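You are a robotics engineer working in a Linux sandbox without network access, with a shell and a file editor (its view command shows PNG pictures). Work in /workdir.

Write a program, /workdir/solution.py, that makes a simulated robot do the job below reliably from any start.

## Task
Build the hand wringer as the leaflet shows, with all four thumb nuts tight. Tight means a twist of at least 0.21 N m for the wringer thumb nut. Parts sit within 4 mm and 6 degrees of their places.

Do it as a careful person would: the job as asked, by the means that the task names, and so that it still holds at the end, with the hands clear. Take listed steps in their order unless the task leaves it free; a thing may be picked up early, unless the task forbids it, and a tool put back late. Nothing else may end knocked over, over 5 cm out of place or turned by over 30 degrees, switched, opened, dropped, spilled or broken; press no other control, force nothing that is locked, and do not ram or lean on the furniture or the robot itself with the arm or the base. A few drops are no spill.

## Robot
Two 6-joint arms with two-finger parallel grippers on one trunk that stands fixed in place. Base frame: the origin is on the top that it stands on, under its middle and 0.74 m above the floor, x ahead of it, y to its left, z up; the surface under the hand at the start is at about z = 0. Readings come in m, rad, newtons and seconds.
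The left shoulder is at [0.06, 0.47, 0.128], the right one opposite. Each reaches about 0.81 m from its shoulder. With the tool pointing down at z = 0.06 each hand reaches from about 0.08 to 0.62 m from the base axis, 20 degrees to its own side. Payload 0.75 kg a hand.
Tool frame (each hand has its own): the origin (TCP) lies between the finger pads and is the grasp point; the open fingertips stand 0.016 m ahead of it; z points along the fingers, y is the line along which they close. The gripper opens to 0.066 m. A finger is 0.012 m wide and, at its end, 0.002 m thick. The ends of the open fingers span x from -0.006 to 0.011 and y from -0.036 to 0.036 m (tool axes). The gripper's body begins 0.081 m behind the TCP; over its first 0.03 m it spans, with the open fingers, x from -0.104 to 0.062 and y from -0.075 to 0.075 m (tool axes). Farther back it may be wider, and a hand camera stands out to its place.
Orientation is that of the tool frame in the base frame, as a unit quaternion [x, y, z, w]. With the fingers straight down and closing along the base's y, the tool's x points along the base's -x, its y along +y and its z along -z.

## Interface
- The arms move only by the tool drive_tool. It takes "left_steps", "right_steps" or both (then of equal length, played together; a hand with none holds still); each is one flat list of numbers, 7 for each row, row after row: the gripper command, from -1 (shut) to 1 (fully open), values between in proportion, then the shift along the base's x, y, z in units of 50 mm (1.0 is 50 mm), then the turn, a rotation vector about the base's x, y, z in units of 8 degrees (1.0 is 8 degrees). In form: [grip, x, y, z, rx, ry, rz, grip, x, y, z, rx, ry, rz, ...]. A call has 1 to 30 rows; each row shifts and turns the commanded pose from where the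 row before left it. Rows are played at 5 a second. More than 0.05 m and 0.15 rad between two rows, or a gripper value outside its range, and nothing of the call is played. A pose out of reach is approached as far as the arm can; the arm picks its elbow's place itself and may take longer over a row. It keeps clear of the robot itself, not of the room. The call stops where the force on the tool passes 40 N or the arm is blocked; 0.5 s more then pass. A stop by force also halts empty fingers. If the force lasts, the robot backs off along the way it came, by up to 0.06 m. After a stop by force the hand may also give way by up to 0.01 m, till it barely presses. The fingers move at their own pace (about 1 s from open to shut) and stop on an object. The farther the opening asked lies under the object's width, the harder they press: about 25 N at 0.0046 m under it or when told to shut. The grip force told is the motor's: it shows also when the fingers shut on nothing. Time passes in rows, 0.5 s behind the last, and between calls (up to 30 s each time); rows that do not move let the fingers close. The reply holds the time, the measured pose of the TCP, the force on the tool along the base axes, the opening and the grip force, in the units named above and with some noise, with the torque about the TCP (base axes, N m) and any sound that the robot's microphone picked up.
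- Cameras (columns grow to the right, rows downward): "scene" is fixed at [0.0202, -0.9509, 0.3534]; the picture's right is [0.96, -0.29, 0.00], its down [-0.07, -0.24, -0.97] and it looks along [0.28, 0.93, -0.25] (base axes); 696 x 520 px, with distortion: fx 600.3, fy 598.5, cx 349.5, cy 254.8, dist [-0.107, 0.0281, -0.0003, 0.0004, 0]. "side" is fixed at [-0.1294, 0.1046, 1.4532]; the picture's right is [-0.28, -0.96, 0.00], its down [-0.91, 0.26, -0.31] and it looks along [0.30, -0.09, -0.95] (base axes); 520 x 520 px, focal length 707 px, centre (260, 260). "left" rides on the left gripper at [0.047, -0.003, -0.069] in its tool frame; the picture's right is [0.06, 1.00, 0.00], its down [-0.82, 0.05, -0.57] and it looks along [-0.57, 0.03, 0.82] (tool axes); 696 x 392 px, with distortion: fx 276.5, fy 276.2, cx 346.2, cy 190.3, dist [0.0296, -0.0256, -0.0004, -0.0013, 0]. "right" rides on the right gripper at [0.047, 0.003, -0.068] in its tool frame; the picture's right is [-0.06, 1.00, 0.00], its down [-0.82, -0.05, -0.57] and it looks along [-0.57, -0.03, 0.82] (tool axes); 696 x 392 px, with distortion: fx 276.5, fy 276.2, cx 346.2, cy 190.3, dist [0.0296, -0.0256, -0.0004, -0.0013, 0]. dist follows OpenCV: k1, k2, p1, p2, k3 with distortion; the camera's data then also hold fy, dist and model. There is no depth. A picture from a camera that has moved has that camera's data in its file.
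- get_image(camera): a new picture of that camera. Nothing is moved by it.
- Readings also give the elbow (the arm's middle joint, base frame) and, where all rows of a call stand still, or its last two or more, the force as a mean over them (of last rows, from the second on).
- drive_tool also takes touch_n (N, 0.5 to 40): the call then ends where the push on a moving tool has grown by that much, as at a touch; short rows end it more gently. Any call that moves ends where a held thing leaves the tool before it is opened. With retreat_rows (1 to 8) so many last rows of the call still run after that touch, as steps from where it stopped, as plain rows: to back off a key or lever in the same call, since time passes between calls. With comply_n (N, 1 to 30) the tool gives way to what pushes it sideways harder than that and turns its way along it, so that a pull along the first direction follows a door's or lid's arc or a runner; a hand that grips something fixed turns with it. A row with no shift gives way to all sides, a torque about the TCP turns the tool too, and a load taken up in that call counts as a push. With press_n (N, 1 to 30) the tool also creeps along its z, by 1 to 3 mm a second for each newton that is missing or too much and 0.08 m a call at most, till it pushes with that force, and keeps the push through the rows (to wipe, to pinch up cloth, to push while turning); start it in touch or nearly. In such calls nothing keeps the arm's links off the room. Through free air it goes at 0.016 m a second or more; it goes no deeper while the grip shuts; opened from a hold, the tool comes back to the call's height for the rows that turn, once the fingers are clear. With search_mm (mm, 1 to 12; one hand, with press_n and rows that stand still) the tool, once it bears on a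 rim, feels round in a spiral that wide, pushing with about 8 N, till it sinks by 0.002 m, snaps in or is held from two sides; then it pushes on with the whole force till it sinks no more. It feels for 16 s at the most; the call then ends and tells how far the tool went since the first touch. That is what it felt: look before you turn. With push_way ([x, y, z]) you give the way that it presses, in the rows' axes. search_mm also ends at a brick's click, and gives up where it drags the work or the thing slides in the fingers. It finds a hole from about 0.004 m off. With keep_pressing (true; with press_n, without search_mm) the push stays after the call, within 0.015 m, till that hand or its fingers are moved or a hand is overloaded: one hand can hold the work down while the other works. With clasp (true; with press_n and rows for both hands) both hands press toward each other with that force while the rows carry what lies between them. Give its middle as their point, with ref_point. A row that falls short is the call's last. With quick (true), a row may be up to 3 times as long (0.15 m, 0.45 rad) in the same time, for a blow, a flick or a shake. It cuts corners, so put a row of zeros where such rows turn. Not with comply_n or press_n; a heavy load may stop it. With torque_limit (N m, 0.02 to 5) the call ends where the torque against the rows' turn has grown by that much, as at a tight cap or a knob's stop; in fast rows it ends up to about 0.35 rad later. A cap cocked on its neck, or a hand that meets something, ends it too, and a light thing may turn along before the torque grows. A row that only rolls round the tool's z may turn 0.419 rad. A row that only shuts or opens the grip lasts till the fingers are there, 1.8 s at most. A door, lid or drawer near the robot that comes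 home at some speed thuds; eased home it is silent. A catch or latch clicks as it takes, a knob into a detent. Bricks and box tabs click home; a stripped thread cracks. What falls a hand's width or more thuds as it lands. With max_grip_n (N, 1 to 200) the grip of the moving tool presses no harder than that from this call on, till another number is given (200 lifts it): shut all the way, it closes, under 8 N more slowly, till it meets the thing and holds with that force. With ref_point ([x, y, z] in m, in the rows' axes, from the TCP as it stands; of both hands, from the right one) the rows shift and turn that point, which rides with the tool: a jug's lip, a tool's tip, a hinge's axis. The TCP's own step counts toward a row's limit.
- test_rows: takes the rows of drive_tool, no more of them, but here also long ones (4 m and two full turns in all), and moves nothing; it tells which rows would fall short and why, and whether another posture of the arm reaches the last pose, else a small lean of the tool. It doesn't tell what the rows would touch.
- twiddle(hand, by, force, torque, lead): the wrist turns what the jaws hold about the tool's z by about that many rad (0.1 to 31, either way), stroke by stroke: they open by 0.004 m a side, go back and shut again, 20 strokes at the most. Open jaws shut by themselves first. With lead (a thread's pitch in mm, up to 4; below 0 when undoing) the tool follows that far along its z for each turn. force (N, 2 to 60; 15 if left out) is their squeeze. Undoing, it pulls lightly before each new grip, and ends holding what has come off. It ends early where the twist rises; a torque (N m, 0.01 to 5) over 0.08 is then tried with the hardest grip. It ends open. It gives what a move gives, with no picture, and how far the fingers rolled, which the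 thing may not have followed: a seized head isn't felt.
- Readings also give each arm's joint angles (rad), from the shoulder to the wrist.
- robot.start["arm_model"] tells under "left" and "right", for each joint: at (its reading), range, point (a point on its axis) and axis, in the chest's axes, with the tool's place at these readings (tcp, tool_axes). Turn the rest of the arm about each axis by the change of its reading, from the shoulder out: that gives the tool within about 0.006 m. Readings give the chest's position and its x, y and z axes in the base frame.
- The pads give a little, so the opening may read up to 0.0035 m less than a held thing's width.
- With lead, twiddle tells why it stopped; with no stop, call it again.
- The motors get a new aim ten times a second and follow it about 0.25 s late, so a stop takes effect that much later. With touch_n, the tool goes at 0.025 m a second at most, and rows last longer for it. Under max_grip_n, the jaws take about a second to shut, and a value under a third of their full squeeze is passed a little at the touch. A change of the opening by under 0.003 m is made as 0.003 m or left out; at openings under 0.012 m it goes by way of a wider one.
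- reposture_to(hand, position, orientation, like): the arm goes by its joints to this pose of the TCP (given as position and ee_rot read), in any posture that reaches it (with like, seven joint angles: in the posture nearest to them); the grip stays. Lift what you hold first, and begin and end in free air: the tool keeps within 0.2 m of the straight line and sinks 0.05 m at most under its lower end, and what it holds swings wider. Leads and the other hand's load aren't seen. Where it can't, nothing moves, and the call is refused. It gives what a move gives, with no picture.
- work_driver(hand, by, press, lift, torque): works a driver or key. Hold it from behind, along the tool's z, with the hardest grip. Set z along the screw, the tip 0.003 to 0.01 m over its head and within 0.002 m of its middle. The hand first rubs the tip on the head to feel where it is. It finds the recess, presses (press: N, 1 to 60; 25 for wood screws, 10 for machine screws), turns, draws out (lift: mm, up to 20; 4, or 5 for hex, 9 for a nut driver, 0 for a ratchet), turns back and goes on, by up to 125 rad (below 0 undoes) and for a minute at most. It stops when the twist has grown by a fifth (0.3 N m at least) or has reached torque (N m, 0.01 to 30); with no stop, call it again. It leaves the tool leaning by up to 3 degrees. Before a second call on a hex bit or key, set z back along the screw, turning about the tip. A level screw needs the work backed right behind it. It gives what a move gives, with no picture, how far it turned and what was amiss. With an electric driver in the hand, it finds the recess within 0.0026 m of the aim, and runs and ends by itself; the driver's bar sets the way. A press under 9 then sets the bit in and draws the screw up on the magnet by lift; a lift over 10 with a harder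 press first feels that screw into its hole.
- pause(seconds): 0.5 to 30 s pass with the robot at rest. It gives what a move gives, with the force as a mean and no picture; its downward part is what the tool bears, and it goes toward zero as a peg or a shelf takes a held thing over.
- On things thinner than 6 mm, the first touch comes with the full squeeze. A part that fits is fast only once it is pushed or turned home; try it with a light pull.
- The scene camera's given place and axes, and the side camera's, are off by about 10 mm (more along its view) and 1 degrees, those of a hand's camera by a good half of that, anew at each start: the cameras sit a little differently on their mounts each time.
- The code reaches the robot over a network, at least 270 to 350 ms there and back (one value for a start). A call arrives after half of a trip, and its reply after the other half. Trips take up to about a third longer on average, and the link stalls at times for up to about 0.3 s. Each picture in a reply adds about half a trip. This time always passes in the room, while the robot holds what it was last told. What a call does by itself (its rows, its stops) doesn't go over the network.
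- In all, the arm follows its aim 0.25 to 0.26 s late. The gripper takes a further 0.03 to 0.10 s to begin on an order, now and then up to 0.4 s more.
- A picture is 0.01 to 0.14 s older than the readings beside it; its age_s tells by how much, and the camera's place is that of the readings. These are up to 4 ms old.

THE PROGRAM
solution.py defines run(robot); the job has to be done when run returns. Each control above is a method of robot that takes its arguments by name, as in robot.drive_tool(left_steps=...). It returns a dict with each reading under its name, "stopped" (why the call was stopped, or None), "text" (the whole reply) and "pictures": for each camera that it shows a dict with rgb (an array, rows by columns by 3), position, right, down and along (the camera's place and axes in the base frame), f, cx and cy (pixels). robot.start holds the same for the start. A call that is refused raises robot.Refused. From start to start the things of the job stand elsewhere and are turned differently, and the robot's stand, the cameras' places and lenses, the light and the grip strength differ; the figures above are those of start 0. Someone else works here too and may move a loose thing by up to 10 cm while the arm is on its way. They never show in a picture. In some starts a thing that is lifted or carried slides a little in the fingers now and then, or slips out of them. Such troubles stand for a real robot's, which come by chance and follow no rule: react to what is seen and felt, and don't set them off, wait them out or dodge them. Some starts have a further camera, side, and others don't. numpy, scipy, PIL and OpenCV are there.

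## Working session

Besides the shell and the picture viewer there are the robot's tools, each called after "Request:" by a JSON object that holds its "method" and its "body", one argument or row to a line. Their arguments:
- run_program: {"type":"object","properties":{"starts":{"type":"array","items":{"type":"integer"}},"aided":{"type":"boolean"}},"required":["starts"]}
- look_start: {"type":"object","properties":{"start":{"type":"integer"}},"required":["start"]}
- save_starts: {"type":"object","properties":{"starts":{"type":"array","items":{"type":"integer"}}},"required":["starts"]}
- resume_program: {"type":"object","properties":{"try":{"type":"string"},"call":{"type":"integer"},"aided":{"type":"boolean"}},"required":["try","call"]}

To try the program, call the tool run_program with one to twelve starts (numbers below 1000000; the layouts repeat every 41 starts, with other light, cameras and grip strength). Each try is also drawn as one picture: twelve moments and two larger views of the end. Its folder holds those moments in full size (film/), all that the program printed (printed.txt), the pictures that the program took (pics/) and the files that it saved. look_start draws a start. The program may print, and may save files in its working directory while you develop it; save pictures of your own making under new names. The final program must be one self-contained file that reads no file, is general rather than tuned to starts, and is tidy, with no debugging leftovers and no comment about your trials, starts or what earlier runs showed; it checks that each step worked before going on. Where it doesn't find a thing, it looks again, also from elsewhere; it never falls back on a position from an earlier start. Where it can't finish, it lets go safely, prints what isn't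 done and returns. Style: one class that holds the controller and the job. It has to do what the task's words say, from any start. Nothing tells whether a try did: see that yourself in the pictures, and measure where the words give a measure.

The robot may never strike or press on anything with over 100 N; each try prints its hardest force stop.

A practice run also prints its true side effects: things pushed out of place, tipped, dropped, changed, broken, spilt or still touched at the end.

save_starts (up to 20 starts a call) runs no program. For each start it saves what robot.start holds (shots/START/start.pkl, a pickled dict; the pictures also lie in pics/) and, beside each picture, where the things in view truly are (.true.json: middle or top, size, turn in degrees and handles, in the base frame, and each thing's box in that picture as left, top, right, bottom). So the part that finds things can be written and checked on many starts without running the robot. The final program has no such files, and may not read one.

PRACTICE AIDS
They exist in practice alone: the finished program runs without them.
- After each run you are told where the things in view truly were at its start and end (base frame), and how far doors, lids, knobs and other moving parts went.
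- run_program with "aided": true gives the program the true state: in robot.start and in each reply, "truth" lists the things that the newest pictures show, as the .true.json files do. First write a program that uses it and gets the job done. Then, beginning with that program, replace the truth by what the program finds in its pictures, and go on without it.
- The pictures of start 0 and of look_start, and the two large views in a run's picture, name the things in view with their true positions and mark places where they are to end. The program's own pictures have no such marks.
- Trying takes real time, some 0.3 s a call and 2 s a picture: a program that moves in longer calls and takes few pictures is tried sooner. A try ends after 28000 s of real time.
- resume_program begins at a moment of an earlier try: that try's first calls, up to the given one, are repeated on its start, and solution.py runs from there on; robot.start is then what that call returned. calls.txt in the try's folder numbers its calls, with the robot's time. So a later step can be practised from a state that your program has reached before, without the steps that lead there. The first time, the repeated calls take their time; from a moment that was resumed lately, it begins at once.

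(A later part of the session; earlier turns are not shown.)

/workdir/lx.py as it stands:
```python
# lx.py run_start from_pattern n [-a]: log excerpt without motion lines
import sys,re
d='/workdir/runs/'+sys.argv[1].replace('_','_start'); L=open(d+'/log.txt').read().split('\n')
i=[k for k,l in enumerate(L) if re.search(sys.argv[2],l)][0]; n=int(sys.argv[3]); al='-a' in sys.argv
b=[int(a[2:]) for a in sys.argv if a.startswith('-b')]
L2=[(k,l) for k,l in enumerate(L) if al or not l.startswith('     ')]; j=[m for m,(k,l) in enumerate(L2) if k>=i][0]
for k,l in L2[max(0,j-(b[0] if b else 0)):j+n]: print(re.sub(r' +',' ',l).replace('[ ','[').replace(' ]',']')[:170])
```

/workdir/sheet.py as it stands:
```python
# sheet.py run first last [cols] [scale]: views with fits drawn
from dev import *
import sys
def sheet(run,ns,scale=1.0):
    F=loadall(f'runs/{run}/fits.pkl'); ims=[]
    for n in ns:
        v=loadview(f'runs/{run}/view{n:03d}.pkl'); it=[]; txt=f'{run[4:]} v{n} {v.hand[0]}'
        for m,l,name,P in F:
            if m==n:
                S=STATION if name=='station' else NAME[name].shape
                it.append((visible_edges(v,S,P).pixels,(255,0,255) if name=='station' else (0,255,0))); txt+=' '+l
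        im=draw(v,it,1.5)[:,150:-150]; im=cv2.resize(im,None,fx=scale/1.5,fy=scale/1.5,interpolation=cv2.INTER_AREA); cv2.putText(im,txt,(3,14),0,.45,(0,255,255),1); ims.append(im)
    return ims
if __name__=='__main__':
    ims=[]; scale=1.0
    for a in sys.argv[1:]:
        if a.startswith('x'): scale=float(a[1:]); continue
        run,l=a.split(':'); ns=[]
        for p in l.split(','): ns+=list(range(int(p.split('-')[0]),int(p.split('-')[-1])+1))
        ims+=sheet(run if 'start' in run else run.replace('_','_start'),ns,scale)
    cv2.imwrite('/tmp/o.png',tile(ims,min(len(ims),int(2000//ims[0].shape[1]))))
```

View /tmp/o.png

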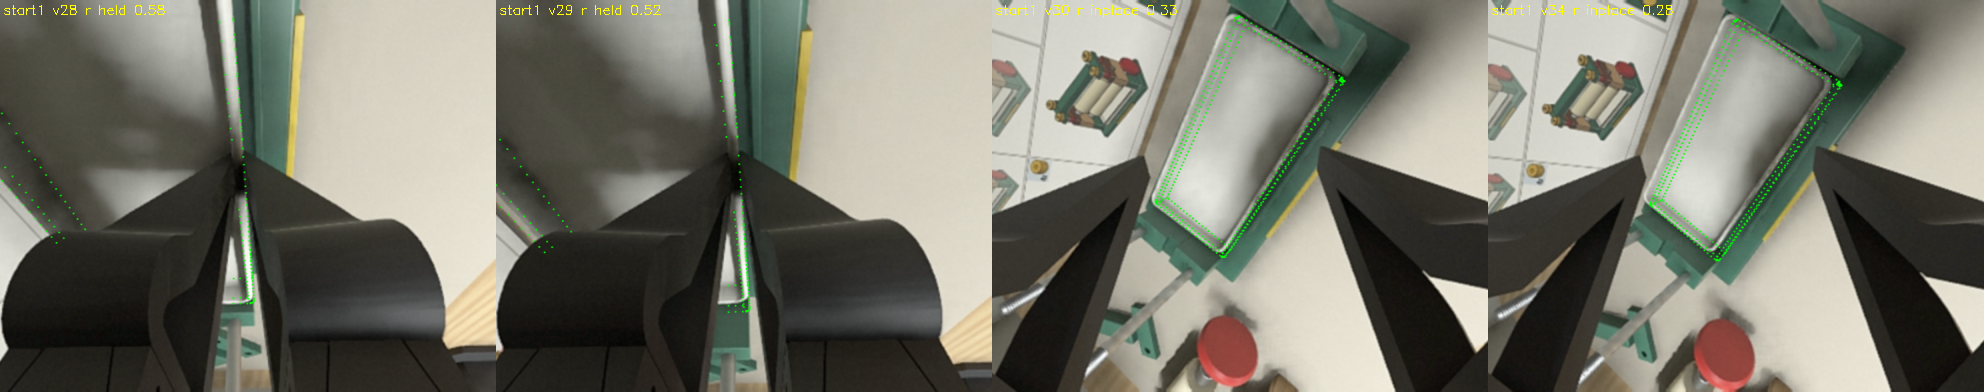

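```bash
cd /workdir && python lx.py 016_9 'STATE rubber0' 26; echo; python lx.py 016_14 'STATE short1' 50; python sheet.py x0.72 016_9:63,64,65,66,67 016_14:67,68,69,70,71
```

```text
STATE rubber0 call 261 t 646 cpu 105
 plan rubber buffer left cost 0.81 [325.1 -67.7 18.8] up [0. -0. 1.] lean 15 w18 cpu 0.8
 examine v71 rubber buffer True 0.80 [-0.6 2.4 0.1] [0. 0. -0.]
 grip v72l 0.68 share 0.83 [-4.1 0.2 2.7] [0.2 -0.1 0.1] T[1.9 0.6 3.7] t0
 grip v73l 0.72 share 0.83 [0.1 0.1 -0.2] [0.4 0.2 0.1] T[0.9 0.1 2.2] t0
 aim v73 [0.7 0.5 0.8] [-0.3 -0.2 -0.] lean 15 off [-23. 16.3 1.4]
 entry [0.1 -0.1 0.9] [-0.3 -0. -0.1]
 grip v74l 0.65 share 0.72 [0.1 0. -0.1] [-0.3 -0. -0.1] T[1.1 0.7 2.5] t1
 lowered True [0.8 -0.4 1.7] [-0. -0.3 0.2]
 !! #283 None ['heard: thud']
 inplace v75 False 0.18 share 0.62 [0.6 1. -0.1] [-0. 0.1 0.] T[74.9 77.5 -120.8] t88
NOTE notinplace
 !! #289 stopped in row 9 (left hand): the held thing left the tool []
 SETBACK the left arm was stopped: stopped in row 9 (left hand): the held thing left the tool; the commanded pose is now the measured one
NOTE base [-3.21.60.][0.0.1.5]
 found rubber buffer [524.1 223.8 16.8] up [1. 0. -0.]
 plan rubber buffer right cost 3.66 [278.8 -277.8 18.8] up [0. 0. 1.] lean 0 w18 cpu 5.8
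 examine v105 rubber buffer True 1.00 [0.5 0. -0.2] [0. 0. 0.]
 grip v106r 0.69 share 0.69 [0.7 -0.5 0.5] [0.3 0.4 0.] T[0.8 0.3 1.4] t0
 relay to [272.2 -10.9 18.8] up [0. 0. 1.] lean 0
 grip v107r 0.71 share 0.69 [-0. -0.1 0.2] [0.1 0.3 0.] T[0.9 0.4 0.9] t0
 examine v108 rubber buffer True 0.96 [-0.4 -1.1 -0.2] [-0.2 0.1 0.]
 plan rubber buffer left cost 0.75 [272.1 -12.2 18.6] up [-0. -0. 1.] lean 0 w18 cpu 2.2
 examine v109 rubber buffer True 0.93 [-1. 0.4 0.1] [-0. -0. 0.]
 grip v110l 0.64 share 0.69 [-2.3 0.3 2.3] [-0.1 1.5 -0.] T[1.5 0.8 2.9] t0
 grip v111l 0.68 share 0.70 [-0. -0. 0.1] [-0.2 -0. 0.] T[1. 1.3 2.4] t2

STATE short1 call 245 t 656 cpu 102
 plan short bearing block right cost 1.44 [349. -221.3 18.9] up [0. -0. 1.] lean 15 w20 cpu 1.5
 examine v66 short bearing block True 0.95 [0.5 -0.8 0.7] [0. 0. -0.2]
 grip v67r 0.83 share 0.64 [-0.3 -0.1 -0.1] [0.4 0.4 -0.2] T[4.8 0.5 -1.2] t0
 grip v68r 0.79 share 0.65 [-0. 0. 0.2] [-0.4 -0.6 -0.1] T[2.5 0.3 0.1] t0
 aim v68 [0.1 -0.2 -1.2] [0.1 -0.2 0.1] lean 15 off [-13.7 26. 23.6]
 entry [-0.2 -0.1 -0.4] [-0.5 0.1 0.1]
 grip v69r 0.82 share 0.58 [-0. 0.1 0.] [-0.6 -0.1 -0.1] T[2.8 1.3 -0.7] t1
 FEEL [1.7 0.1 8.7] [0.5 -0.6 -0.1] -> [1.7 -0. 8.5] [0.7 -0.4 0.3]
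 lowered True [1.7 -0. 7.] [0.7 -0.4 0.3]
 inplace v70 True 0.72 share 0.75 [0.2 -0.9 2.1] [-0.5 -0.3 -0.1] T[3.8 1.2 5.2] t4
STATE rubber0 call 269 t 716 cpu 106
 plan rubber buffer left cost 0.74 [186.2 19.6 18.7] up [-0. -0. 1.] lean 15 w18 cpu 5.8
 examine v71 rubber buffer True 1.01 [2.4 0.5 0.3] [-0. -0. 0.]
 grip v72l 0.79 share 0.82 [0.5 -0.2 0.4] [0.2 0.3 0.] T[0.4 -0.1 0.2] t0
 grip v73l 0.79 share 0.82 [0.1 -0. -0.] [-0.1 -0.3 -0.] T[0.7 1.5 1.2] t0
 aim v73 [0.1 -1.2 0.1] [0. 0.1 -0.] lean 15 off [-11.6 -2.7 -0.6]
 entry [-0.2 0.2 -0.4] [-0. 0.1 0.1]
 FEEL [0.3 -0.5 5.3] [-0.5 -0.3 0.2] -> [0.1 -1.4 5.1] [-0.6 -0.8 0.1]
 grip v74l 0.77 share 0.79 [-0. 0.1 -0.1] [0.3 -0.4 0.1] T[0.3 1.4 1.1] t0
 FEEL [0. -1.6 19.8] [-1.9 -2. 0.] -> [0.4 -1.2 19.3] [-1.6 -1.7 0.1]
 lowered False [0.4 -1.2 47.2] [-1.6 -1.7 0.1]
 grip v75l 0.75 share 0.82 [-0. 0. -0.3] [0.2 -1.4 0.] T[0.1 1.5 1.7] t2
 aim v75 [0.4 -1.3 0.6] [-0. 0.1 -0.] lean 17 off [-13.7 -1.7 1.]
 entry [1.1 1. -0.] [-0.1 0.1 0.1]
 FEEL [1.6 1. 3.8] [-0.3 -0.4 0.4] -> [0.7 -1. 4.] [-0.5 -0.3 0.3]
 grip v76l 0.74 share 0.78 [0.1 0.1 -0.2] [0.5 -0.3 0.1] T[0.5 2.2 1.8] t0
 FEEL [0.6 -0.7 15.5] [-1.2 -1.2 0.1] -> [1.8 1. 0.8] [0.1 0.2 0.3]
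 FEEL [2.7 1.7 9.8] [-0.4 -0.9 0.5] -> [3.3 1.4 -0.3] [0.3 -0.2 0.6]
 FEEL [3.1 1.5 10.6] [-0.5 -0.9 0.3] -> [1.9 2.1 0.1] [0.4 0.5 0.5]
 lowered True [1.9 2.1 -1.4] [0.4 0.5 0.5]
 inplace v77 False 0.28 share 0.44 [0.2 -0.4 0.] [0. -0.1 0.] T[76.1 -37.2 -117.8] t58
NOTE notinplace
 !! #312 stopped in row 12 (left hand): the held thing left the tool []
 SETBACK the left arm was stopped: stopped in row 12 (left hand): the held thing left the tool; the commanded pose is now the measured one
NOTE base [0.0.0.][0.0.0.]
 examine v107 thumb nut False 0.10 [0. 0. 0.] [0. 0. 0.]
 found thumb nut [188.4 -189.5 16.5] up [-0. 0. 1.]
 plan rubber buffer left cost 0.80 [190.6 -85.7 18.7] up [0. 0. 1.] lean 15 w18 cpu 3.1
 examine v127 rubber buffer True 0.97 [-0.4 -0.4 0.3] [0. 0. 0.]
 grip v128l 0.80 share 0.84 [-1. -0.1 -0.4] [0.4 0.8 0.1] T[2.8 -0.6 0.1] t0
 grip v129l 0.77 share 0.84 [-0. -0. 0.] [0.1 -0.1 0.] T[0.7 0.9 2.1] t0
 aim v129 [-0.5 -0.7 -0.3] [-0.2 -0.2 0.] lean 15 off [-15.5 -2.1 0.6]
 entry [-0.2 -0.3 0.9] [-0.3 0.3 -0.]
 FEEL [1. 0.7 5.9] [-0.5 -0.7 0.2] -> [1.9 1.3 1.4] [0.1 -0.3 0.4]
 grip v130l 0.57 share 0.74 [-0.2 -0. -0.2] [-0.9 -0.9 -0.2] T[1.3 1.5 5.5] t12
 FEEL [1.8 -0.5 12.6] [-1. -1.6 -0.1] -> [3.1 1.2 -0.] [-0.2 -0.5 0.3]
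 lowered True [1.8 0.3 -1.7] [-0. -0.3 0.3]
 !! #444 None ['heard: thud']
 inplace v131 True 0.44 share 0.64 [1. 0.2 0.1] [-0.1 0.1 -0.] T[64.1 11.9 -118.8] t90
```

```bash
cd /workdir && ls && wc -l src/*.py && cat solution.py && cat dev.py
```

```text
__pycache__
bench.pkl
bench.py
cache
crop.py
dev.py
ed.py
kin.py
lg.py
lt.py
lx.py
mkbench.py
models.py
nutx.py
old
p1.py
pics
runs
sheet.py
shots
solution.py
src
src_015
st1.py
start0
t10.py
t11.py
t12.py
t13.py
t14.py
t20.py
t21.py
t22.py
t9.py
tile.py
tmp_a.py
tr.py
truth.py
u1.py
u2.py
u3.py
u4.py
u5.py
u6.py
u7.py
u8.py
u9.py
v
v1.py
v2.py
vis.py
    86 src/a_geom.py
   139 src/b_shape.py
   167 src/c_pic.py
    70 src/d_arm.py
    42 src/e_fingers.py
    61 src/f_calib.py
    62 src/g_search.py
   145 src/h_parts.py
   102 src/i_room.py
   190 src/j_plan.py
   205 src/k_find.py
   636 src/y_job.py
  1905 total
import sys; sys.path.insert(0,'/workdir')
from nutx import *
def run(robot):
    try:
        w=resume(robot,'016_8',128,497,NutX); log('STATE tight0')
        for k,p in enumerate([p for p in w.parts if p.kind is NUT]):
            if not p.is_fitted or k==3: log('fix',mm(p.pose[:3,3]))
        N=[p for p in w.parts if p.kind is NUT]
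        for p,pl in zip(N,NUT.places): p.pose=w.base@pl; p.is_fitted=True
        modes=[(.25,2,.6),(.25,2,.6),(.15,2,.6),(.15,2,.6)]
        for k,nut in enumerate(N):
            w.save('tight%d'%k); w.attempt(w.work,nut,modes[k])
        w.save('end')
    except Exception: log(traceback.format_exc())
"""dev helpers used from a throw-away solution.py"""
import vis
from vis import *
import time,os,copy,traceback
NAME={k.name:k for k in LEAFLET_ORDER}; NAME['wringer yoke']=YOKE; NAME['wringer thumb nut']=NUT
def log(*a): print(*a,file=open('log.txt','a'))
def mm(v): return (np.asarray(v)*1e3).round(1)
def st6(a,b):
    e=step_between(a,b); return '%s %s'%(mm(e[:3]),np.degrees(e[3:]).round(1))
def loadall(f):
    f=open(f,'rb'); M=[]
    while True:
        try: M.append(pickle.load(f))
        except EOFError: return M
def mark(view,label,name,pose): pickle.dump((view.n,label,name,pose),open('fits.pkl','ab'))
_fh=vis.fit_held
def _fit_held(view,kind,tool,held,*a):
    f=_fh(view,kind,tool,held,*a); d=st6(held,aligned(kind,inverse(tool)@f.pose,held)) if gap_between(held,inverse(tool)@f.pose)[0]>5e-5 else 'same'
    log('  grip v%d%s %.2f share %.2f'%(view.n,view.arm.hand[0],f.support,f.share),d,tru(view,kind,f.pose))
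    mark(view,'held %.2f'%f.support,kind.name,view.pose0@inverse(view.pose)@f.pose); return f
def tru(view,kind,P):
    T=[t for t in view.truth or [] if NAME.get(t['name']) is kind]
    if not T: return ''
    c=carry(P,(kind.shape.low+kind.shape.high)/2); t=min(T,key=lambda t:np.linalg.norm(np.array(t['centre'])-c)); return 'T%s t%d'%(mm(np.array(t['centre'])-c),t['tilt'])
vis.fit_held=_fit_held
class Dev(Wringer):
    n=0; calls=0; mats=None
    def read(self,reply):
        self.last=reply; return super().read(reply) if 'left_position' in reply else reply
    def follow(self,arm,path,trust=.5,**o):
        un=arm.is_unsure
        super().follow(arm,path,trust,**o)
        e=step_between(linkage(arm,path[-1]).tool,arm.read)
        log('     %s t=%.0f #%d n%d err'%(arm.hand[0],self.last['t'],self.calls,len(path)),mm(e[:3]),mm(arm.joints-path[-1]),np.array(self.last[arm.hand+'_force']),'w%.1f'%(arm.width*1e3),'U'*un)
    def drive(self,arm,rows,**o):
        r=super().drive(arm,rows,**o); self.calls+=1
        if r['t']>self.until: raise RuntimeError('time up')
        t=r['text']; extra=[l for l in t.split('\n') if l.strip() and 'joints allow a turn' not in l and not l.startswith(('t:','left_','right_','chest','stopped'))]
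        if r['stopped'] or extra: log('  !! #%d'%self.calls,r['stopped'],extra)
        return r
    def set_opening(self,arm,opening,**o):
        super().set_opening(arm,opening,**o); log('     %s open %.1f -> w%.1f f%.1f'%(arm.hand[0],opening*1e3,arm.width*1e3,self.last[arm.hand+'_finger_force']))
    def snap(self,arm):
        r=self.robot.get_image(camera=arm.hand); self.truth=r.get('truth'); pic=r['pictures'][arm.hand]
        view=make_view(pic); view.arm,view.joints=arm,joints_for(arm,view.pose@inverse(arm.stated))[0]; view.width=arm.width
        self.n+=1; self.calls+=1; view.n=self.n; log('     view',self.n,'crept',mm(true_tool(arm,view.joints)[:3,3]-self.tool(arm)[:3,3])); arm.joints=view.joints; self.located(view); self.view=view; view.pose0=view.pose; view.truth=self.truth
        pic=dict(pic); pic['rgb']=cv2.imencode('.jpg',pic['rgb'],[1,97,cv2.IMWRITE_JPEG_SAMPLING_FACTOR,cv2.IMWRITE_JPEG_SAMPLING_FACTOR_444])[1]
        pickle.dump(dict(pic=pic,hand=arm.hand,joints=view.joints,width=arm.width,pose=view.pose,tool=true_tool(arm,view.joints),truth=self.truth,station=self.station,mat=arm.mat,n=self.n,
              parts=[(p.kind.name,p.pose,p.is_fitted) for p in self.parts],held=arm.held and (arm.held.part.kind.name,arm.held.pose)),open('view%03d.pkl'%self.n,'wb'))
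        return view
    def examine(self,view,part,reach):
        b=part.pose; ok=super().examine(view,part,reach)
        if reach or not ok or gap_between(b,part.pose)[0]>.004:
            f=rated(view,part.kind,fit_pose(view,part.shape,part.pose,firmness(.01,.01),covers_of(view,self.things(part),part.pose,radius_of(part.shape)),2))
            log('  examine v%d'%view.n,part.kind.name,ok,'%.2f'%f.rating,st6(b,part.pose)); mark(view,'exam %.2f %s'%(f.rating,ok),part.kind.name,part.pose)
        return ok
    def confirm(self,view,part):
        b=part.pose; ok=super().confirm(view,part)
        f=fit_pose(view,part.shape,part.pose,firmness(.01,.01),covers_of(view,self.things(part),part.pose,radius_of(part.shape)),2)
        log('  confirm v%d'%view.n,part.kind.name,ok,'%.2f'%f.support,st6(b,part.pose)); mark(view,'conf %.2f %s'%(f.support,ok),part.kind.name,part.pose); return ok
    def collect(self,views,kind):
        n=len(self.parts); super().collect(views,kind)
        for p in self.parts[n:]: log(' found',p.kind.name,mm(p.pose[:3,3]),'up',p.pose[2,:3].round(2))
    def choose(self,parts,goals):
        t=time.process_time(); p=super().choose(parts,goals)
        if p.cost<np.inf: T=p.part.pose@p.grasp; log(' plan',p.part.kind.name,p.arm.hand,'cost %.2f'%p.cost,mm(p.part.pose[:3,3]),'up',p.part.pose[2,:3].round(2),'lean %.0f'%angle_between(T[:3,2],-Z),'w%.0f'%(p.width*1e3),'cpu %.1f'%(time.process_time()-t))
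        return p
    def is_in_place(self,arm,part):
        ok=super().is_in_place(arm,part); v=self.view
        f=fit_pose(v,part.shape,part.pose,firmness((2,2,1.5),1),[Record(shape=STATION,pose=self.base)]+[e for e in self.fitted() if e is not part],5)
        log('  inplace v%d'%v.n,ok,'%.2f share %.2f'%(f.support,f.share),st6(part.pose,f.pose),tru(v,part.kind,part.pose)); mark(v,'inplace %.2f'%f.support,part.kind.name,v.pose0@inverse(v.pose)@f.pose)
        if not ok: log('NOTE notinplace')
        return ok
    def locate_base(self):
        b=self.base; super().locate_base(); log('NOTE base',st6(b,self.base).replace(' ',''))
    def make_room_for(self,part): log('NOTE makeroom',part.kind.name); super().make_room_for(part)
    def move_aside(self,part): log('NOTE aside',part.kind.name.split()[0]); super().move_aside(part)
    def take_aim(self,arm,hover):
        s=super().take_aim(arm,hover); T=self.tool_for(arm,hover)
        log('  aim v%d'%self.n,st6(hover,s@inverse(self.base)@hover),'lean %.0f'%angle_between(T[:3,2],-Z),'off',mm(self.tool(arm)[:3,3]-T[:3,3])); mark(self.view,'aim','station',s); return s
    def entry(self,f,arm,target,h,*a):
        log('  entry',st6(shifted(target,h*Z),self.tool(arm)@arm.held.pose))
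        ok=f(arm,target,*a); log('  lowered',ok,st6(target,self.tool(arm)@arm.held.pose)); return ok
    def slip_on(self,arm,target,height): return self.entry(super().slip_on,arm,target,height,height)
    def tip_in(self,arm,target,reach): return self.entry(super().tip_in,arm,target,arm.held.part.kind.way_in[-1][2],reach)
    def feel_about(self,arm,pose):
        b=st6(pose,self.tool(arm)@arm.held.pose); super().feel_about(arm,pose); log('  FEEL',b,'->',st6(pose,self.tool(arm)@arm.held.pose))
    def put_down(self,arm,target,way):
        log('  relay to',mm(target[:3,3]),'up',target[2,:3].round(2),'lean %.0f'%angle_between(self.tool_for(arm,target)[:3,2],-Z)); super().put_down(arm,target,way)
    setbacks=0; limit=4; until=9999
    def note(self,e):
        log(' SETBACK',e); self.setbacks+=1
        if self.setbacks>=self.limit: raise RuntimeError('too many setbacks')
    def save(self,tag):
        d=dict(calls=self.calls,n=self.n,station=self.station,base=self.base,last_seen=self.last_seen,
               parts=[{**vars(p),'kind':p.kind.name,'shape':None} for p in self.parts],
               arms=[{**vars(a),'held':a.held and ([p is a.held.part for p in self.parts].index(True),a.held.pose,a.held.taken_at)} for a in self.arms])
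        pickle.dump(d,open('state_%s.pkl'%tag,'wb')); log('STATE',tag,'call',self.calls,'t %.0f'%self.last.get('t',0),'cpu %.0f'%time.process_time())
    def install(self,kind,place):
        self.save('%s%d'%(kind.name.split()[0],sum(p.kind is kind and p.is_fitted for p in self.parts))); self.setbacks=0; super().install(kind,place)
def load_state(f,robot=None):
    d=pickle.load(open(f,'rb')); w=Dev.__new__(Dev); w.robot=robot; w.station=d['station']; w.base=d.get('base',w.station); w.last_seen=d['last_seen']; w.n=d['n']; w.calls=d['calls']; w.may_have_shifted=False; w.last={}
    w.parts=[Record(**{**p,'kind':NAME[p['kind']],'shape':NAME[p['kind']].shape}) for p in d['parts']]
    w.arms=[Record(**a) for a in d['arms']]
    for a in w.arms:
        if a.held: p=w.parts[a.held[0]]; a.held=Record(part=p,shape=p.shape,pose=a.held[1],taken_at=a.held[2])
    return w
def loadview(f):
    d=pickle.load(open(f,'rb'))
    if d['pic']['rgb'].ndim<3: d['pic']['rgb']=cv2.imdecode(d['pic']['rgb'],1)
    v=make_view(d['pic']); v.pose=d['pose']; mask_fingers(v,d['tool'],d['width']); v.__dict__.update({k:d[k] for k in d if k not in('pic',)}); v.file=f
    v.arm=Record(hand=v.hand,mat=d.get('mat')); return v
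def world_at(run,n,state=None):
    """a Dev as it stood at view n"""
    run=run if 'start' in run else run.replace('_','_start')
    v=loadview(f'/workdir/runs/{run}/view{n:03d}.pkl'); w=load_state(f'/workdir/runs/{run}/state_cal.pkl')
    w.parts=[Record(kind=NAME[k],shape=NAME[k].shape,pose=P,is_fitted=f) for k,P,f in v.parts]
    A=w.arms[v.hand=='right']; A.joints=v.joints; A.width=v.width; v.arm=A; w.located(v)
    if v.held:
        k=NAME[v.held[0]]; p=min(w.loose(k),key=lambda p:np.linalg.norm(p.pose[:3,3]-v.tool[:3,3])); A.held=Record(part=p,shape=p.shape,pose=v.held[1])
    return w,A,v
def start_no(robot):
    """layout, and whether it is the very start that was saved"""
    import glob
    def key(s): return np.array(sorted(tuple(t['centre']) for t in s['truth'] if 'roller' in t['name'] or 'yoke' in t['name']))
    for d in glob.glob('/workdir/shots/*/start.pkl'):
        s=pickle.load(open(d,'rb'))
        if np.allclose(s['pictures']['scene']['position'],robot.start['pictures']['scene']['position'],atol=1e-5): return int(d.split('/')[-2])
    return -1
```

```bash
cd /workdir && sed -n 1,420p src/y_job.py
```

```text
# ---------------------------------------------------------------- the job

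FRICTION = np.array([5, 2, 7, 2.3, 2, 4.5]) * 1e-3
LOAD_FRICTION = np.array([0, 1.7, 0, 0, 0, 0]) * 1e-3
SAG = np.array([0, 3, 3, 12, 12, 0]) * 1e-3
FREE_PACE, CARRY_PACE, NEAR_PACE, TOUCH_PACE = 36 * MM, 24 * MM, 10 * MM, 3 * MM
SURVEY_SPOTS = [(-0.14, 0.29), (0.02, 0.29), (-0.2, 0.08), (-0.14, 0.42), (-0.24, -0.08), (-0.1, -0.12), (0.03, -0.25), (-0.11, -0.28),
                (-0.25, -0.25), (-0.2, -0.42), (-0.06, -0.45), (0.07, -0.42)]
SEARCH_ORDER = (DRIVE_ROLLER, PRESSURE_ROLLER, YOKE, PAN, BUFFER, NUT, SHORT_BLOCK, TALL_BLOCK)
RELAY_COST, LEAST_SUPPORT = 2.5, 0.25
SNUG_TORQUE, TIGHT_TORQUE = 0.12, 0.3


class Replay:
    def __init__(self, source):
        self.source, self.seen = source, []

    def __iter__(self):
        yield from list(self.seen)
        for each in self.source:
            self.seen.append(each)
            yield each


class Setback(Exception):
    """A step did not work out and has to be done again."""


class Stopped(Setback):
    """A move ended before its goal."""


class OutOfReach(Setback):
    """There is no grasp that takes a part nearer to its place."""


class Wringer:
    def __init__(self, robot):
        self.robot = robot
        self.arms = [make_arm(robot.start, hand) for hand in ('left', 'right')]
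        self.station, self.base, self.parts, self.last_seen = None, None, [], {}
        self.may_have_shifted = False
        self.read(robot.start)
        for arm in self.arms:
            arm.window = make_view(robot.start['pictures'][arm.hand])
            arm.stated = inverse(arm.read) @ arm.window.pose
            self.set_mount(arm, arm.stated)
            arm.errors, arm.drag, arm.held, arm.opening = np.zeros(18), np.zeros(6), None, FULL_OPENING
            arm.mat = np.array([0.1, 0.2, 5.0])
            arm.command, arm.is_unsure = self.command_for(arm, arm.joints), True
            arm.home = joints_for(arm, frame((0.26, 0.43 * arm.side, 0.3), np.diag([-1.0, 1, -1])))[0]

    # ------------------------------------------------------------ driving the arms

    def read(self, reply):
        for arm in self.arms:
            arm.read = frame(reply[arm.hand + '_position'], Rotation.from_quat(reply[arm.hand + '_ee_rot']).as_matrix())
            arm.joints, arm.width = joints_for(arm, arm.read)[0], reply[arm.hand + '_width']
            arm.twist = arm.read[:3, 2] @ reply[arm.hand + '_torque']
        return reply

    @staticmethod
    def command_for(arm, joints):
        """The pose to command so that the soft joints come to rest at these angles, given the way they last moved."""
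        torques = gravity_torques(arm, joints, arm.held.part.kind.mass if arm.held else 0)
        return linkage(arm, joints + arm.drag * (FRICTION + LOAD_FRICTION * abs(torques)) - SAG * torques).tool

    def drive(self, arm, rows, **options):
        grip = 2 * min(arm.opening / FULL_OPENING, 1) - 1
        steps = [float(value) for row in rows for value in (grip, *row[:3] / 0.05, *np.degrees(row[3:]) / 8)]
        return self.read(self.robot.drive_tool(**{arm.hand + '_steps': steps}, **options))

    def follow(self, arm, path, trust=0.5, **options):
        """Drives along joint angles, a row each. What is then missing corrects the belief about the command by trust."""
        rows, aims, before = [], [], arm.joints
        for joints in path:
            arm.drag, before = np.clip(arm.drag + (joints - before) / 0.002, -1, 1), joints
            aim = self.command_for(arm, joints)
            step = step_between(arm.command, aim)
            count = int(max(np.linalg.norm(step[:3]) / 0.048, np.linalg.norm(step[3:]) / 0.148)) + 1
            rows += [step / count] * count
            aims += [nudged(arm.command, step * (k + 1) / count) for k in range(count)]
            arm.command = aim
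        rows, aims = rows + [np.zeros(6)], aims + [arm.command]
        for first in range(0, len(rows), 30):
            stop = self.drive(arm, rows[first:first + 30], **options)['stopped']
            if not stop and gap_between(arm.read, aims[first:first + 30][-1])[0] > 0.045:
                stop = 'it fell short of its way'
            if stop:
                arm.command, arm.is_unsure = self.command_for(arm, arm.joints), True
                self.may_have_shifted = True
                raise Stopped(f'the {arm.hand} arm was stopped: {stop}')
        if trust:
            missing = step_between(arm.command, self.command_for(arm, arm.joints))
            arm.command, arm.is_unsure = nudged(arm.command, missing * (1 if arm.is_unsure else trust)), False

    def tool(self, arm):
        return true_tool(arm, arm.joints)

    def glide(self, arm, poses, pace=NEAR_PACE, trust=0.5, **options):
        """Moves the tool along straight lines through one or more poses."""
        corners = [self.tool(arm), *np.reshape(poses, (-1, 4, 4))]
        path, spare = readings_for(arm, np.concatenate([line_between(a, b, pace) for a, b in zip(corners, corners[1:])]))
        if spare.min() < -0.15 or abs(np.diff(np.r_[[arm.joints], path], axis=0)).max() > 0.8:
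            raise Setback(f'a straight way is out of the {arm.hand} arm\'s reach')
        self.follow(arm, path, trust, **options)

    def settle(self, arm, pose, run_up, tolerance=0.5 * MM):
        """Brings the tool exactly to a pose: by the same short run of all joints, till friction is allowed for."""
        target = readings_for(arm, pose)[0]
        run = target - readings_for(arm, shifted(pose, run_up))[0]
        start = target - np.where(run < 0, -1, 1) * np.maximum(abs(run), 0.007)
        for _ in range(4):
            self.follow(arm, [*joint_line(arm, arm.joints, start, NEAR_PACE), start,
                              *joint_line(arm, start, target, 5 * MM)], trust=0.9)
            missing = step_between(self.tool(arm), pose)
            if np.linalg.norm(missing[:2]) < tolerance and np.linalg.norm(missing[2:] * (1, 0.2, 0.2, 0.2)) < 2 * MM:
                break

    def things(self, *left_out):
        """All that is known to stand on the table."""
        things = [Record(shape=ROBOT_FEET, pose=frame())]
        if self.station is None:
            return things + [Record(shape=UNSEEN_CLUTTER, pose=frame())]
        things += [Record(shape=STATION, pose=self.base), Record(shape=FIXTURES, pose=self.station),
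                   Record(shape=LEAFLET, pose=self.station @ LEAFLET_POSE)]
        left_out += tuple(arm.held.part for arm in self.arms if arm.held)
        return things + [each for each in self.parts if all(each is not other for other in left_out)]

    def room(self, *extra):
        """What the hands have to keep clear of."""
        return make_room([*self.things(), Record(shape=WALLS, pose=frame()), *extra],
                         frame() if self.station is None else self.station)

    def other(self, arm):
        return self.arms[arm is self.arms[0]]

    def travel(self, arm, goals):
        """Moves through free air to the first of some sets of joint angles that there is a way to."""
        room = self.room(*arm_bodies(self.other(arm), self.other(arm).joints))
        for margin, goal in product((AMPLE, 6 * MM), goals):
            route = find_route(room, arm, hand_bodies(max(arm.width, arm.opening), arm.held), arm.joints, goal, margin)
            if route is not None:
                path = [arm.joints] + [joints for start, end in zip([arm.joints] + route, route)
                                       for joints in joint_line(arm, start, end, CARRY_PACE if arm.held else FREE_PACE)]
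                easing = [path[-1] + share * (path[-2:][0] - path[-1]) for share in (0.45, 0.15, 0)]
                return self.follow(arm, path[1:-1] + easing)
        raise Setback(f'there is no free way for the {arm.hand} arm')

    def travel_to(self, arm, pose):
        self.travel(arm, [readings_for(arm, pose)[0]])

    def make_way_for(self, arm):
        other = self.other(arm)
        if abs(other.joints - other.home)[:3].max() > 0.1:
            self.travel(other, [other.home])

    def set_opening(self, arm, opening, **options):
        arm.opening = opening
        self.drive(arm, [np.zeros(6)] * 2, **options)

    # ------------------------------------------------------------ looking

    def snap(self, arm):
        view = make_view(self.robot.get_image(camera=arm.hand)['pictures'][arm.hand])
        view.arm, view.joints = arm, joints_for(arm, view.pose @ inverse(arm.stated))[0]
        view.width, arm.joints = arm.width, view.joints
        return self.located(view)

    @staticmethod
    def located(view):
        """The view, with its camera where the arm's calibration puts it and without the fingers."""
        tool = true_tool(view.arm, view.joints)
        view.pose = tool @ camera_mount(view.arm, view.arm.errors)
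        mask_fingers(view, tool, view.width)
        return view

    @staticmethod
    def set_mount(arm, mount):
        """Notes where the camera sits on the tool, and with that its window between the open fingers."""
        arm.mount = arm.window.pose = mount
        mask_fingers(arm.window, frame(), FULL_OPENING)

    def look_at(self, arm, points, distance, direction=-Z):
        room, bodies = self.room(), hand_bodies(FULL_OPENING)
        self.travel(arm, islice((joints for joints in viewpoints(arm, points, distance, np.array(direction, float))
                                 if clearance(room, bodies, true_tool(arm, joints)) >= AMPLE), 3))
        if arm.opening < FULL_OPENING:
            self.set_opening(arm, FULL_OPENING)
        return self.snap(arm)

    def find_station(self):
        arm = self.arms[1]
        self.make_way_for(arm)
        for x, y in product((0.4, 0.28), (0, -0.15, 0.15)):
            view = self.look_at(arm, patch_around((x, y, 0.05), 0.12), 0.36, (0, 0.5, -1))
            pose, score = search_station(view, frame((x, y, MAT_TOP)), 0.2)
            if score > 0.6:
                return pose
        raise Setback('the base of the wringer is nowhere to be seen')

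    def calibrate_hands(self):
        """Finds the station, and from it how the hands and their cameras truly lie."""
        station, views = self.find_station(), []
        for arm in self.arms[::-1]:
            self.make_way_for(arm)
            own = [self.look_at(arm, carry(station, STATION.corners), distance, (ahead, -across * arm.side, -1))
                   for distance, ahead, across in ((0.28, 0, 0.4), (0.28, 0.7, 0.2), (0.42, 0.7, 1.1), (0.4, -0.1, 1.3),
                                                   (0.26, 0, 0.9))]
            self.set_mount(arm, find_camera_mount(own, arm.stated, FULL_OPENING))
            views += own
        fits = [fit_station(view, search_station(self.located(view), station, 0.04)[0]) for view in views]
        for _ in range(3):
            best = {arm.hand: max(fit.support for view, fit in zip(views, fits) if view.arm is arm) for arm in self.arms}
            sightings = [make_sighting(view.arm, view, fit) for view, fit in zip(views, fits)
                         if fit.support > 0.85 * best[view.arm.hand]]
            station = calibrate(self.arms, sightings, station)
            fits = [fit_station(self.located(view), station) for view in views]
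        self.station = self.base = station
        for arm in self.arms:
            arm.mat = mat_tints([view for view in views if view.arm is arm], station)
        self.last_seen = {kind.name: carry(station, kind.usual) for kind in LEAFLET_ORDER if kind.usual}

    def locate_base(self):
        """Looks whether the wringer's base, which stands loose on the mat, has been shifted with all that is on it."""
        arm = max(self.arms, key=lambda each: abs(each.joints - each.home)[:3].max())
        self.make_way_for(arm)
        view = self.look_at(arm, carry(self.base, STATION.corners), 0.3, (0.5, -0.4 * arm.side, -1))
        stayed = fit_pose(view, STATION, self.base, firmness(2, 0.25), self.fitted(), 5)
        moved = fit_station(view, search_station(view, self.base, 0.04)[0], self.fitted())
        level = frame((*moved.pose[:2, 3], MAT_TOP), yawed(heading(moved.pose[:, 0])))
        moved = fit_pose(view, STATION, level, firmness((8, 8, 1), (0.2, 0.2, 3)), self.fitted(), 8)
        level = frame((*moved.pose[:2, 3], MAT_TOP), yawed(heading(moved.pose[:, 0])))
        shift, turned = gap_between(self.base, level)
        if moved.support > stayed.support - 0.02 and (shift > 2.5 * MM or turned > 1):
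            for part in self.fitted():
                part.pose = level @ inverse(self.base) @ part.pose
            self.base = level

    # ------------------------------------------------------------ keeping track of the loose parts

    def loose(self, kind):
        return [part for part in self.parts if part.kind is kind and not part.is_fitted]

    def fitted(self):
        return [part for part in self.parts if part.is_fitted]

    def missing(self, kind):
        return len(kind.places) - sum(part.kind is kind for part in self.parts)

    def forget(self, part):
        self.parts = [each for each in self.parts if each is not part]
        self.last_seen[part.kind.name] = grounded(self.station, part.shape, part.pose)[:3, 3]

    def examine(self, view, part, reach):
        """Finds a loose part again within reach of where it was; forgets it if it is not there."""
        things = self.things(part)
        covers = covers_of(view, things, part.pose, radius_of(part.shape))
        fit = fit_lying(view, part.kind, self.station, part.pose, covers, 8)
        if reach or fit.rating < SURE:
            rival = search_part(view, part.kind, self.station, part.pose[:3, 3], reach or 0.01, things)
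            is_other = any(overlap(part.shape, rival.pose, each.pose) for each in self.loose(part.kind) if each is not part)
            fit = rival if rival.rating > fit.rating + 0.04 and not is_other else fit
        if fit.rating < DOUBTFUL - 0.05:
            self.forget(part)
            return False
        part.pose = aligned(part.kind, fit.pose, part.pose)
        return True

    def confirm(self, view, part):
        """Whether a view that shows only some of a large part bears out its pose."""
        covers = covers_of(view, self.things(part), part.pose, radius_of(part.shape))
        fit = fit_pose(view, part.shape, part.pose, firmness(1.5, 0.5), covers, 8)
        return fit.support > LEAST_SUPPORT + 0.08 and gap_between(fit.pose, part.pose)[0] < 4 * MM

    def check_parts(self, view, besides=None):
        """Brings up to date those loose parts that a view shows well."""
        for part in self.parts:
            distance = np.linalg.norm(part.pose[:3, 3] - view.pose[:3, 3])
            if not part.is_fitted and part is not besides and distance < 0.3:
                covers = covers_of(view, self.things(part), part.pose, radius_of(part.shape))
                if visible_edges(view, part.shape, part.pose, covers).share > 0.9:
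                    self.examine(view, part, 0)

    def survey(self, kinds):
        """Looks over the table, first where parts were last seen, till all parts of these kinds are known."""
        views = []
        for offset in ((0, 0), (-0.06, 0.07), (0.05, -0.06), (-0.06, -0.07)):
            spots = list(carry(self.station, [(x + offset[0], y + offset[1], 0.01) for x, y in SURVEY_SPOTS]))
            while spots:
                wanted = [kind for kind in SEARCH_ORDER if self.missing(kind) and any(kind is each for each in kinds)]
                if not wanted:
                    return
                near = self.last_seen.get(wanted[0].name, spots[0])
                spots.sort(key=lambda spot: np.linalg.norm(spot - near) + 0.3 * (spot[1] * near[1] < 0))
                batch, spots = spots[:4], spots[4:]
                for spot in sorted(batch, key=lambda spot: -spot[1]):
                    arm = self.arms[int(spot[1] < self.station[1, 3])]
                    self.make_way_for(arm)
                    views = views[-7:] + [self.look_at(arm, patch_around(spot, 0.1), 0.29)]
                    if any(offset):
                        self.check_parts(views[-1])
                for kind in SEARCH_ORDER:
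                    self.collect(views[-6:], kind)

    def collect(self, views, kind):
        """Adds the missing parts of a kind that the views show; a doubtful one gets a close look first."""
        if self.missing(kind):
            for fit in hunt(views, kind, self.station, self.things(), self.missing(kind), self.last_seen.get(kind.name)):
                part = Record(kind=kind, shape=kind.shape, pose=fit.pose, is_fitted=False)
                self.parts.append(part)
                if fit.rating < SURE:
                    self.examine(self.look_closely(part), part, 0.015)

    def look_closely(self, part, arm=None):
        arm = arm or self.arms[int(part.pose[1, 3] < self.station[1, 3])]
        self.make_way_for(arm)
        return self.look_at(arm, carry(part.pose, part.shape.corners), 0.13 + radius_of(part.shape), (0.3, -0.2 * arm.side, -1))

    # ------------------------------------------------------------ moving the parts

    def goals_for(self, kind, place):
        """The part's place, then poses on the mat that lead to it in one and in two more moves."""
        room = self.room()
        goal = make_goal(self.base @ place @ kind.symmetries, kind.way_in @ self.base[:3, :3].T, lean=50, is_final=True)
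        for _ in range(4):
            if len(goal.poses):
                yield goal
                goal = relay_goal(self.arms, room, kind, self.station, goal)

    def choose(self, parts, goals):
        """The best way to bring one of some parts to the nearest goal that any of them can get to."""
        room, best = self.room(), Record(cost=np.inf)
        for moves, goal in enumerate(goals):
            for part, arm in product(parts, self.arms):
                plan = plan_transfer(arm, room, part, goal)
                plan.cost += RELAY_COST * moves
                best = min(best, plan, key=lambda each: each.cost)
            if best.cost < RELAY_COST * (moves + 2):
                break
        return best

    def pick(self, plan):
        arm, part, kind = plan.arm, plan.part, plan.part.kind
        self.make_way_for(arm)
        before = part.pose
        if kind.is_large and not self.examine(self.look_closely(part, arm), part, 0.02):
            raise Setback(f'the {kind.name} is no longer where it was')
        arm.opening = min(plan.width + 2 * PICK_GAP, FULL_OPENING)
        self.travel_to(arm, backed_off(part.pose @ plan.grasp, PICK_BACK))
        view = self.snap(arm)
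        if not (self.confirm(view, part) if kind.is_large else self.examine(view, part, 0.02)):
            raise Setback(f'the {kind.name} is no longer where it was')
        self.check_parts(view, part)
        tool, (shift, turned) = part.pose @ plan.grasp, gap_between(before, part.pose)
        if shift > 12 * MM or turned > 15 or crowding(self.room(), tool, arm.opening, [], PICK_BACK / 2) == np.inf:
            raise Setback(f'the {kind.name} lies otherwise than it seemed')
        self.settle(arm, backed_off(tool, 12 * MM), -14 * MM * tool[:3, 2], 1 * MM)
        self.glide(arm, tool, 4 * MM, trust=0)
        self.grip(arm, part, inverse(plan.grasp), plan.width)
        self.glide(arm, shifted(self.tool(arm), LIFT * Z))
        self.check_grip(arm)

    def grip(self, arm, part, meant, width):
        """Shuts the fingers on a part. They centre it and square it up; otherwise it stays as it lay."""
        self.set_opening(arm, 0, max_grip_n=part.kind.squeeze)
        lying = step_between(meant, inverse(self.tool(arm)) @ part.pose)
        arm.held = Record(part=part, shape=part.shape, pose=nudged(meant, lying * (1, 0, 1, 0, 1, 0)), taken_at=self.tool(arm))
        if not -5 * MM < arm.width - width < 3 * MM:
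            raise Setback(f'the fingers did not close on the {part.kind.name} as they should')

    def check_grip(self, arm):
        """Measures how the part sits in the fingers; gives the view."""
        held, kind, view = arm.held, arm.held.part.kind, self.snap(arm)
        fit = fit_held(view, kind, self.tool(arm), held.pose, [Record(shape=STATION, pose=self.base)])
        if fit.support < LEAST_SUPPORT or arm.width < 1 * MM:
            raise Setback(f'the {kind.name} is not in the fingers as it should be')
        held.pose = aligned(kind, inverse(self.tool(arm)) @ fit.pose, held.pose)
        return view

    def deliver(self, arm, goals):
        """Brings the held part to the nearest goal that its grip allows; tells whether that was its place."""
        room, grasp = self.room(), Record(pose=inverse(arm.held.pose), width=arm.width + 2 * MM)
        best = (np.inf, None, None)
        for moves, goal in enumerate(goals):
            cost, index = make_approach(arm, room, goal, [grasp]).best_with(0)
            best = min(best, (cost + RELAY_COST * moves, goal, goal.poses[index]), key=lambda each: each[0])
            if best[0] < RELAY_COST * (moves + 2):
                break
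        cost, goal, target = best
        if cost == np.inf:
            raise Setback(f'the {arm.held.part.kind.name} cannot be put anywhere with this grip')
        if goal.is_final:
            self.seat(arm, target, goal.way)
        else:
            self.put_down(arm, target, goal.way)
        return goal.is_final

    def tool_for(self, arm, pose):
        return pose @ inverse(arm.held.pose)

    def let_go(self, arm, way=()):
        """Opens the fingers a little and draws the hand back, or out along a way; the part is noted where it was let go."""
        part, tool = arm.held.part, self.tool(arm)
        part.pose = tool @ arm.held.pose
        self.set_opening(arm, min(arm.width + 2 * PLACE_GAP + 2 * MM, FULL_OPENING), max_grip_n=200)
        arm.held = None
        self.glide(arm, [shifted(tool, offset) for offset in way[::-1]] or backed_off(tool, PLACE_BACK), 8 * MM)
        return part

    def put_down(self, arm, target, way):
        self.travel_to(arm, self.tool_for(arm, shifted(target, way[0])))
        self.check_grip(arm)
        self.settle(arm, self.tool_for(arm, shifted(target, 7 * MM * Z)), 14 * MM * Z, 2 * MM)
        self.bring(arm, shifted(target, -1 * MM * Z), TOUCH_PACE, trust=0)
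        self.leave(arm)

    def leave(self, arm):
        """Lets go of a loose part and looks how it lies; it is forgotten if it is not there."""
        part = self.let_go(arm)
```

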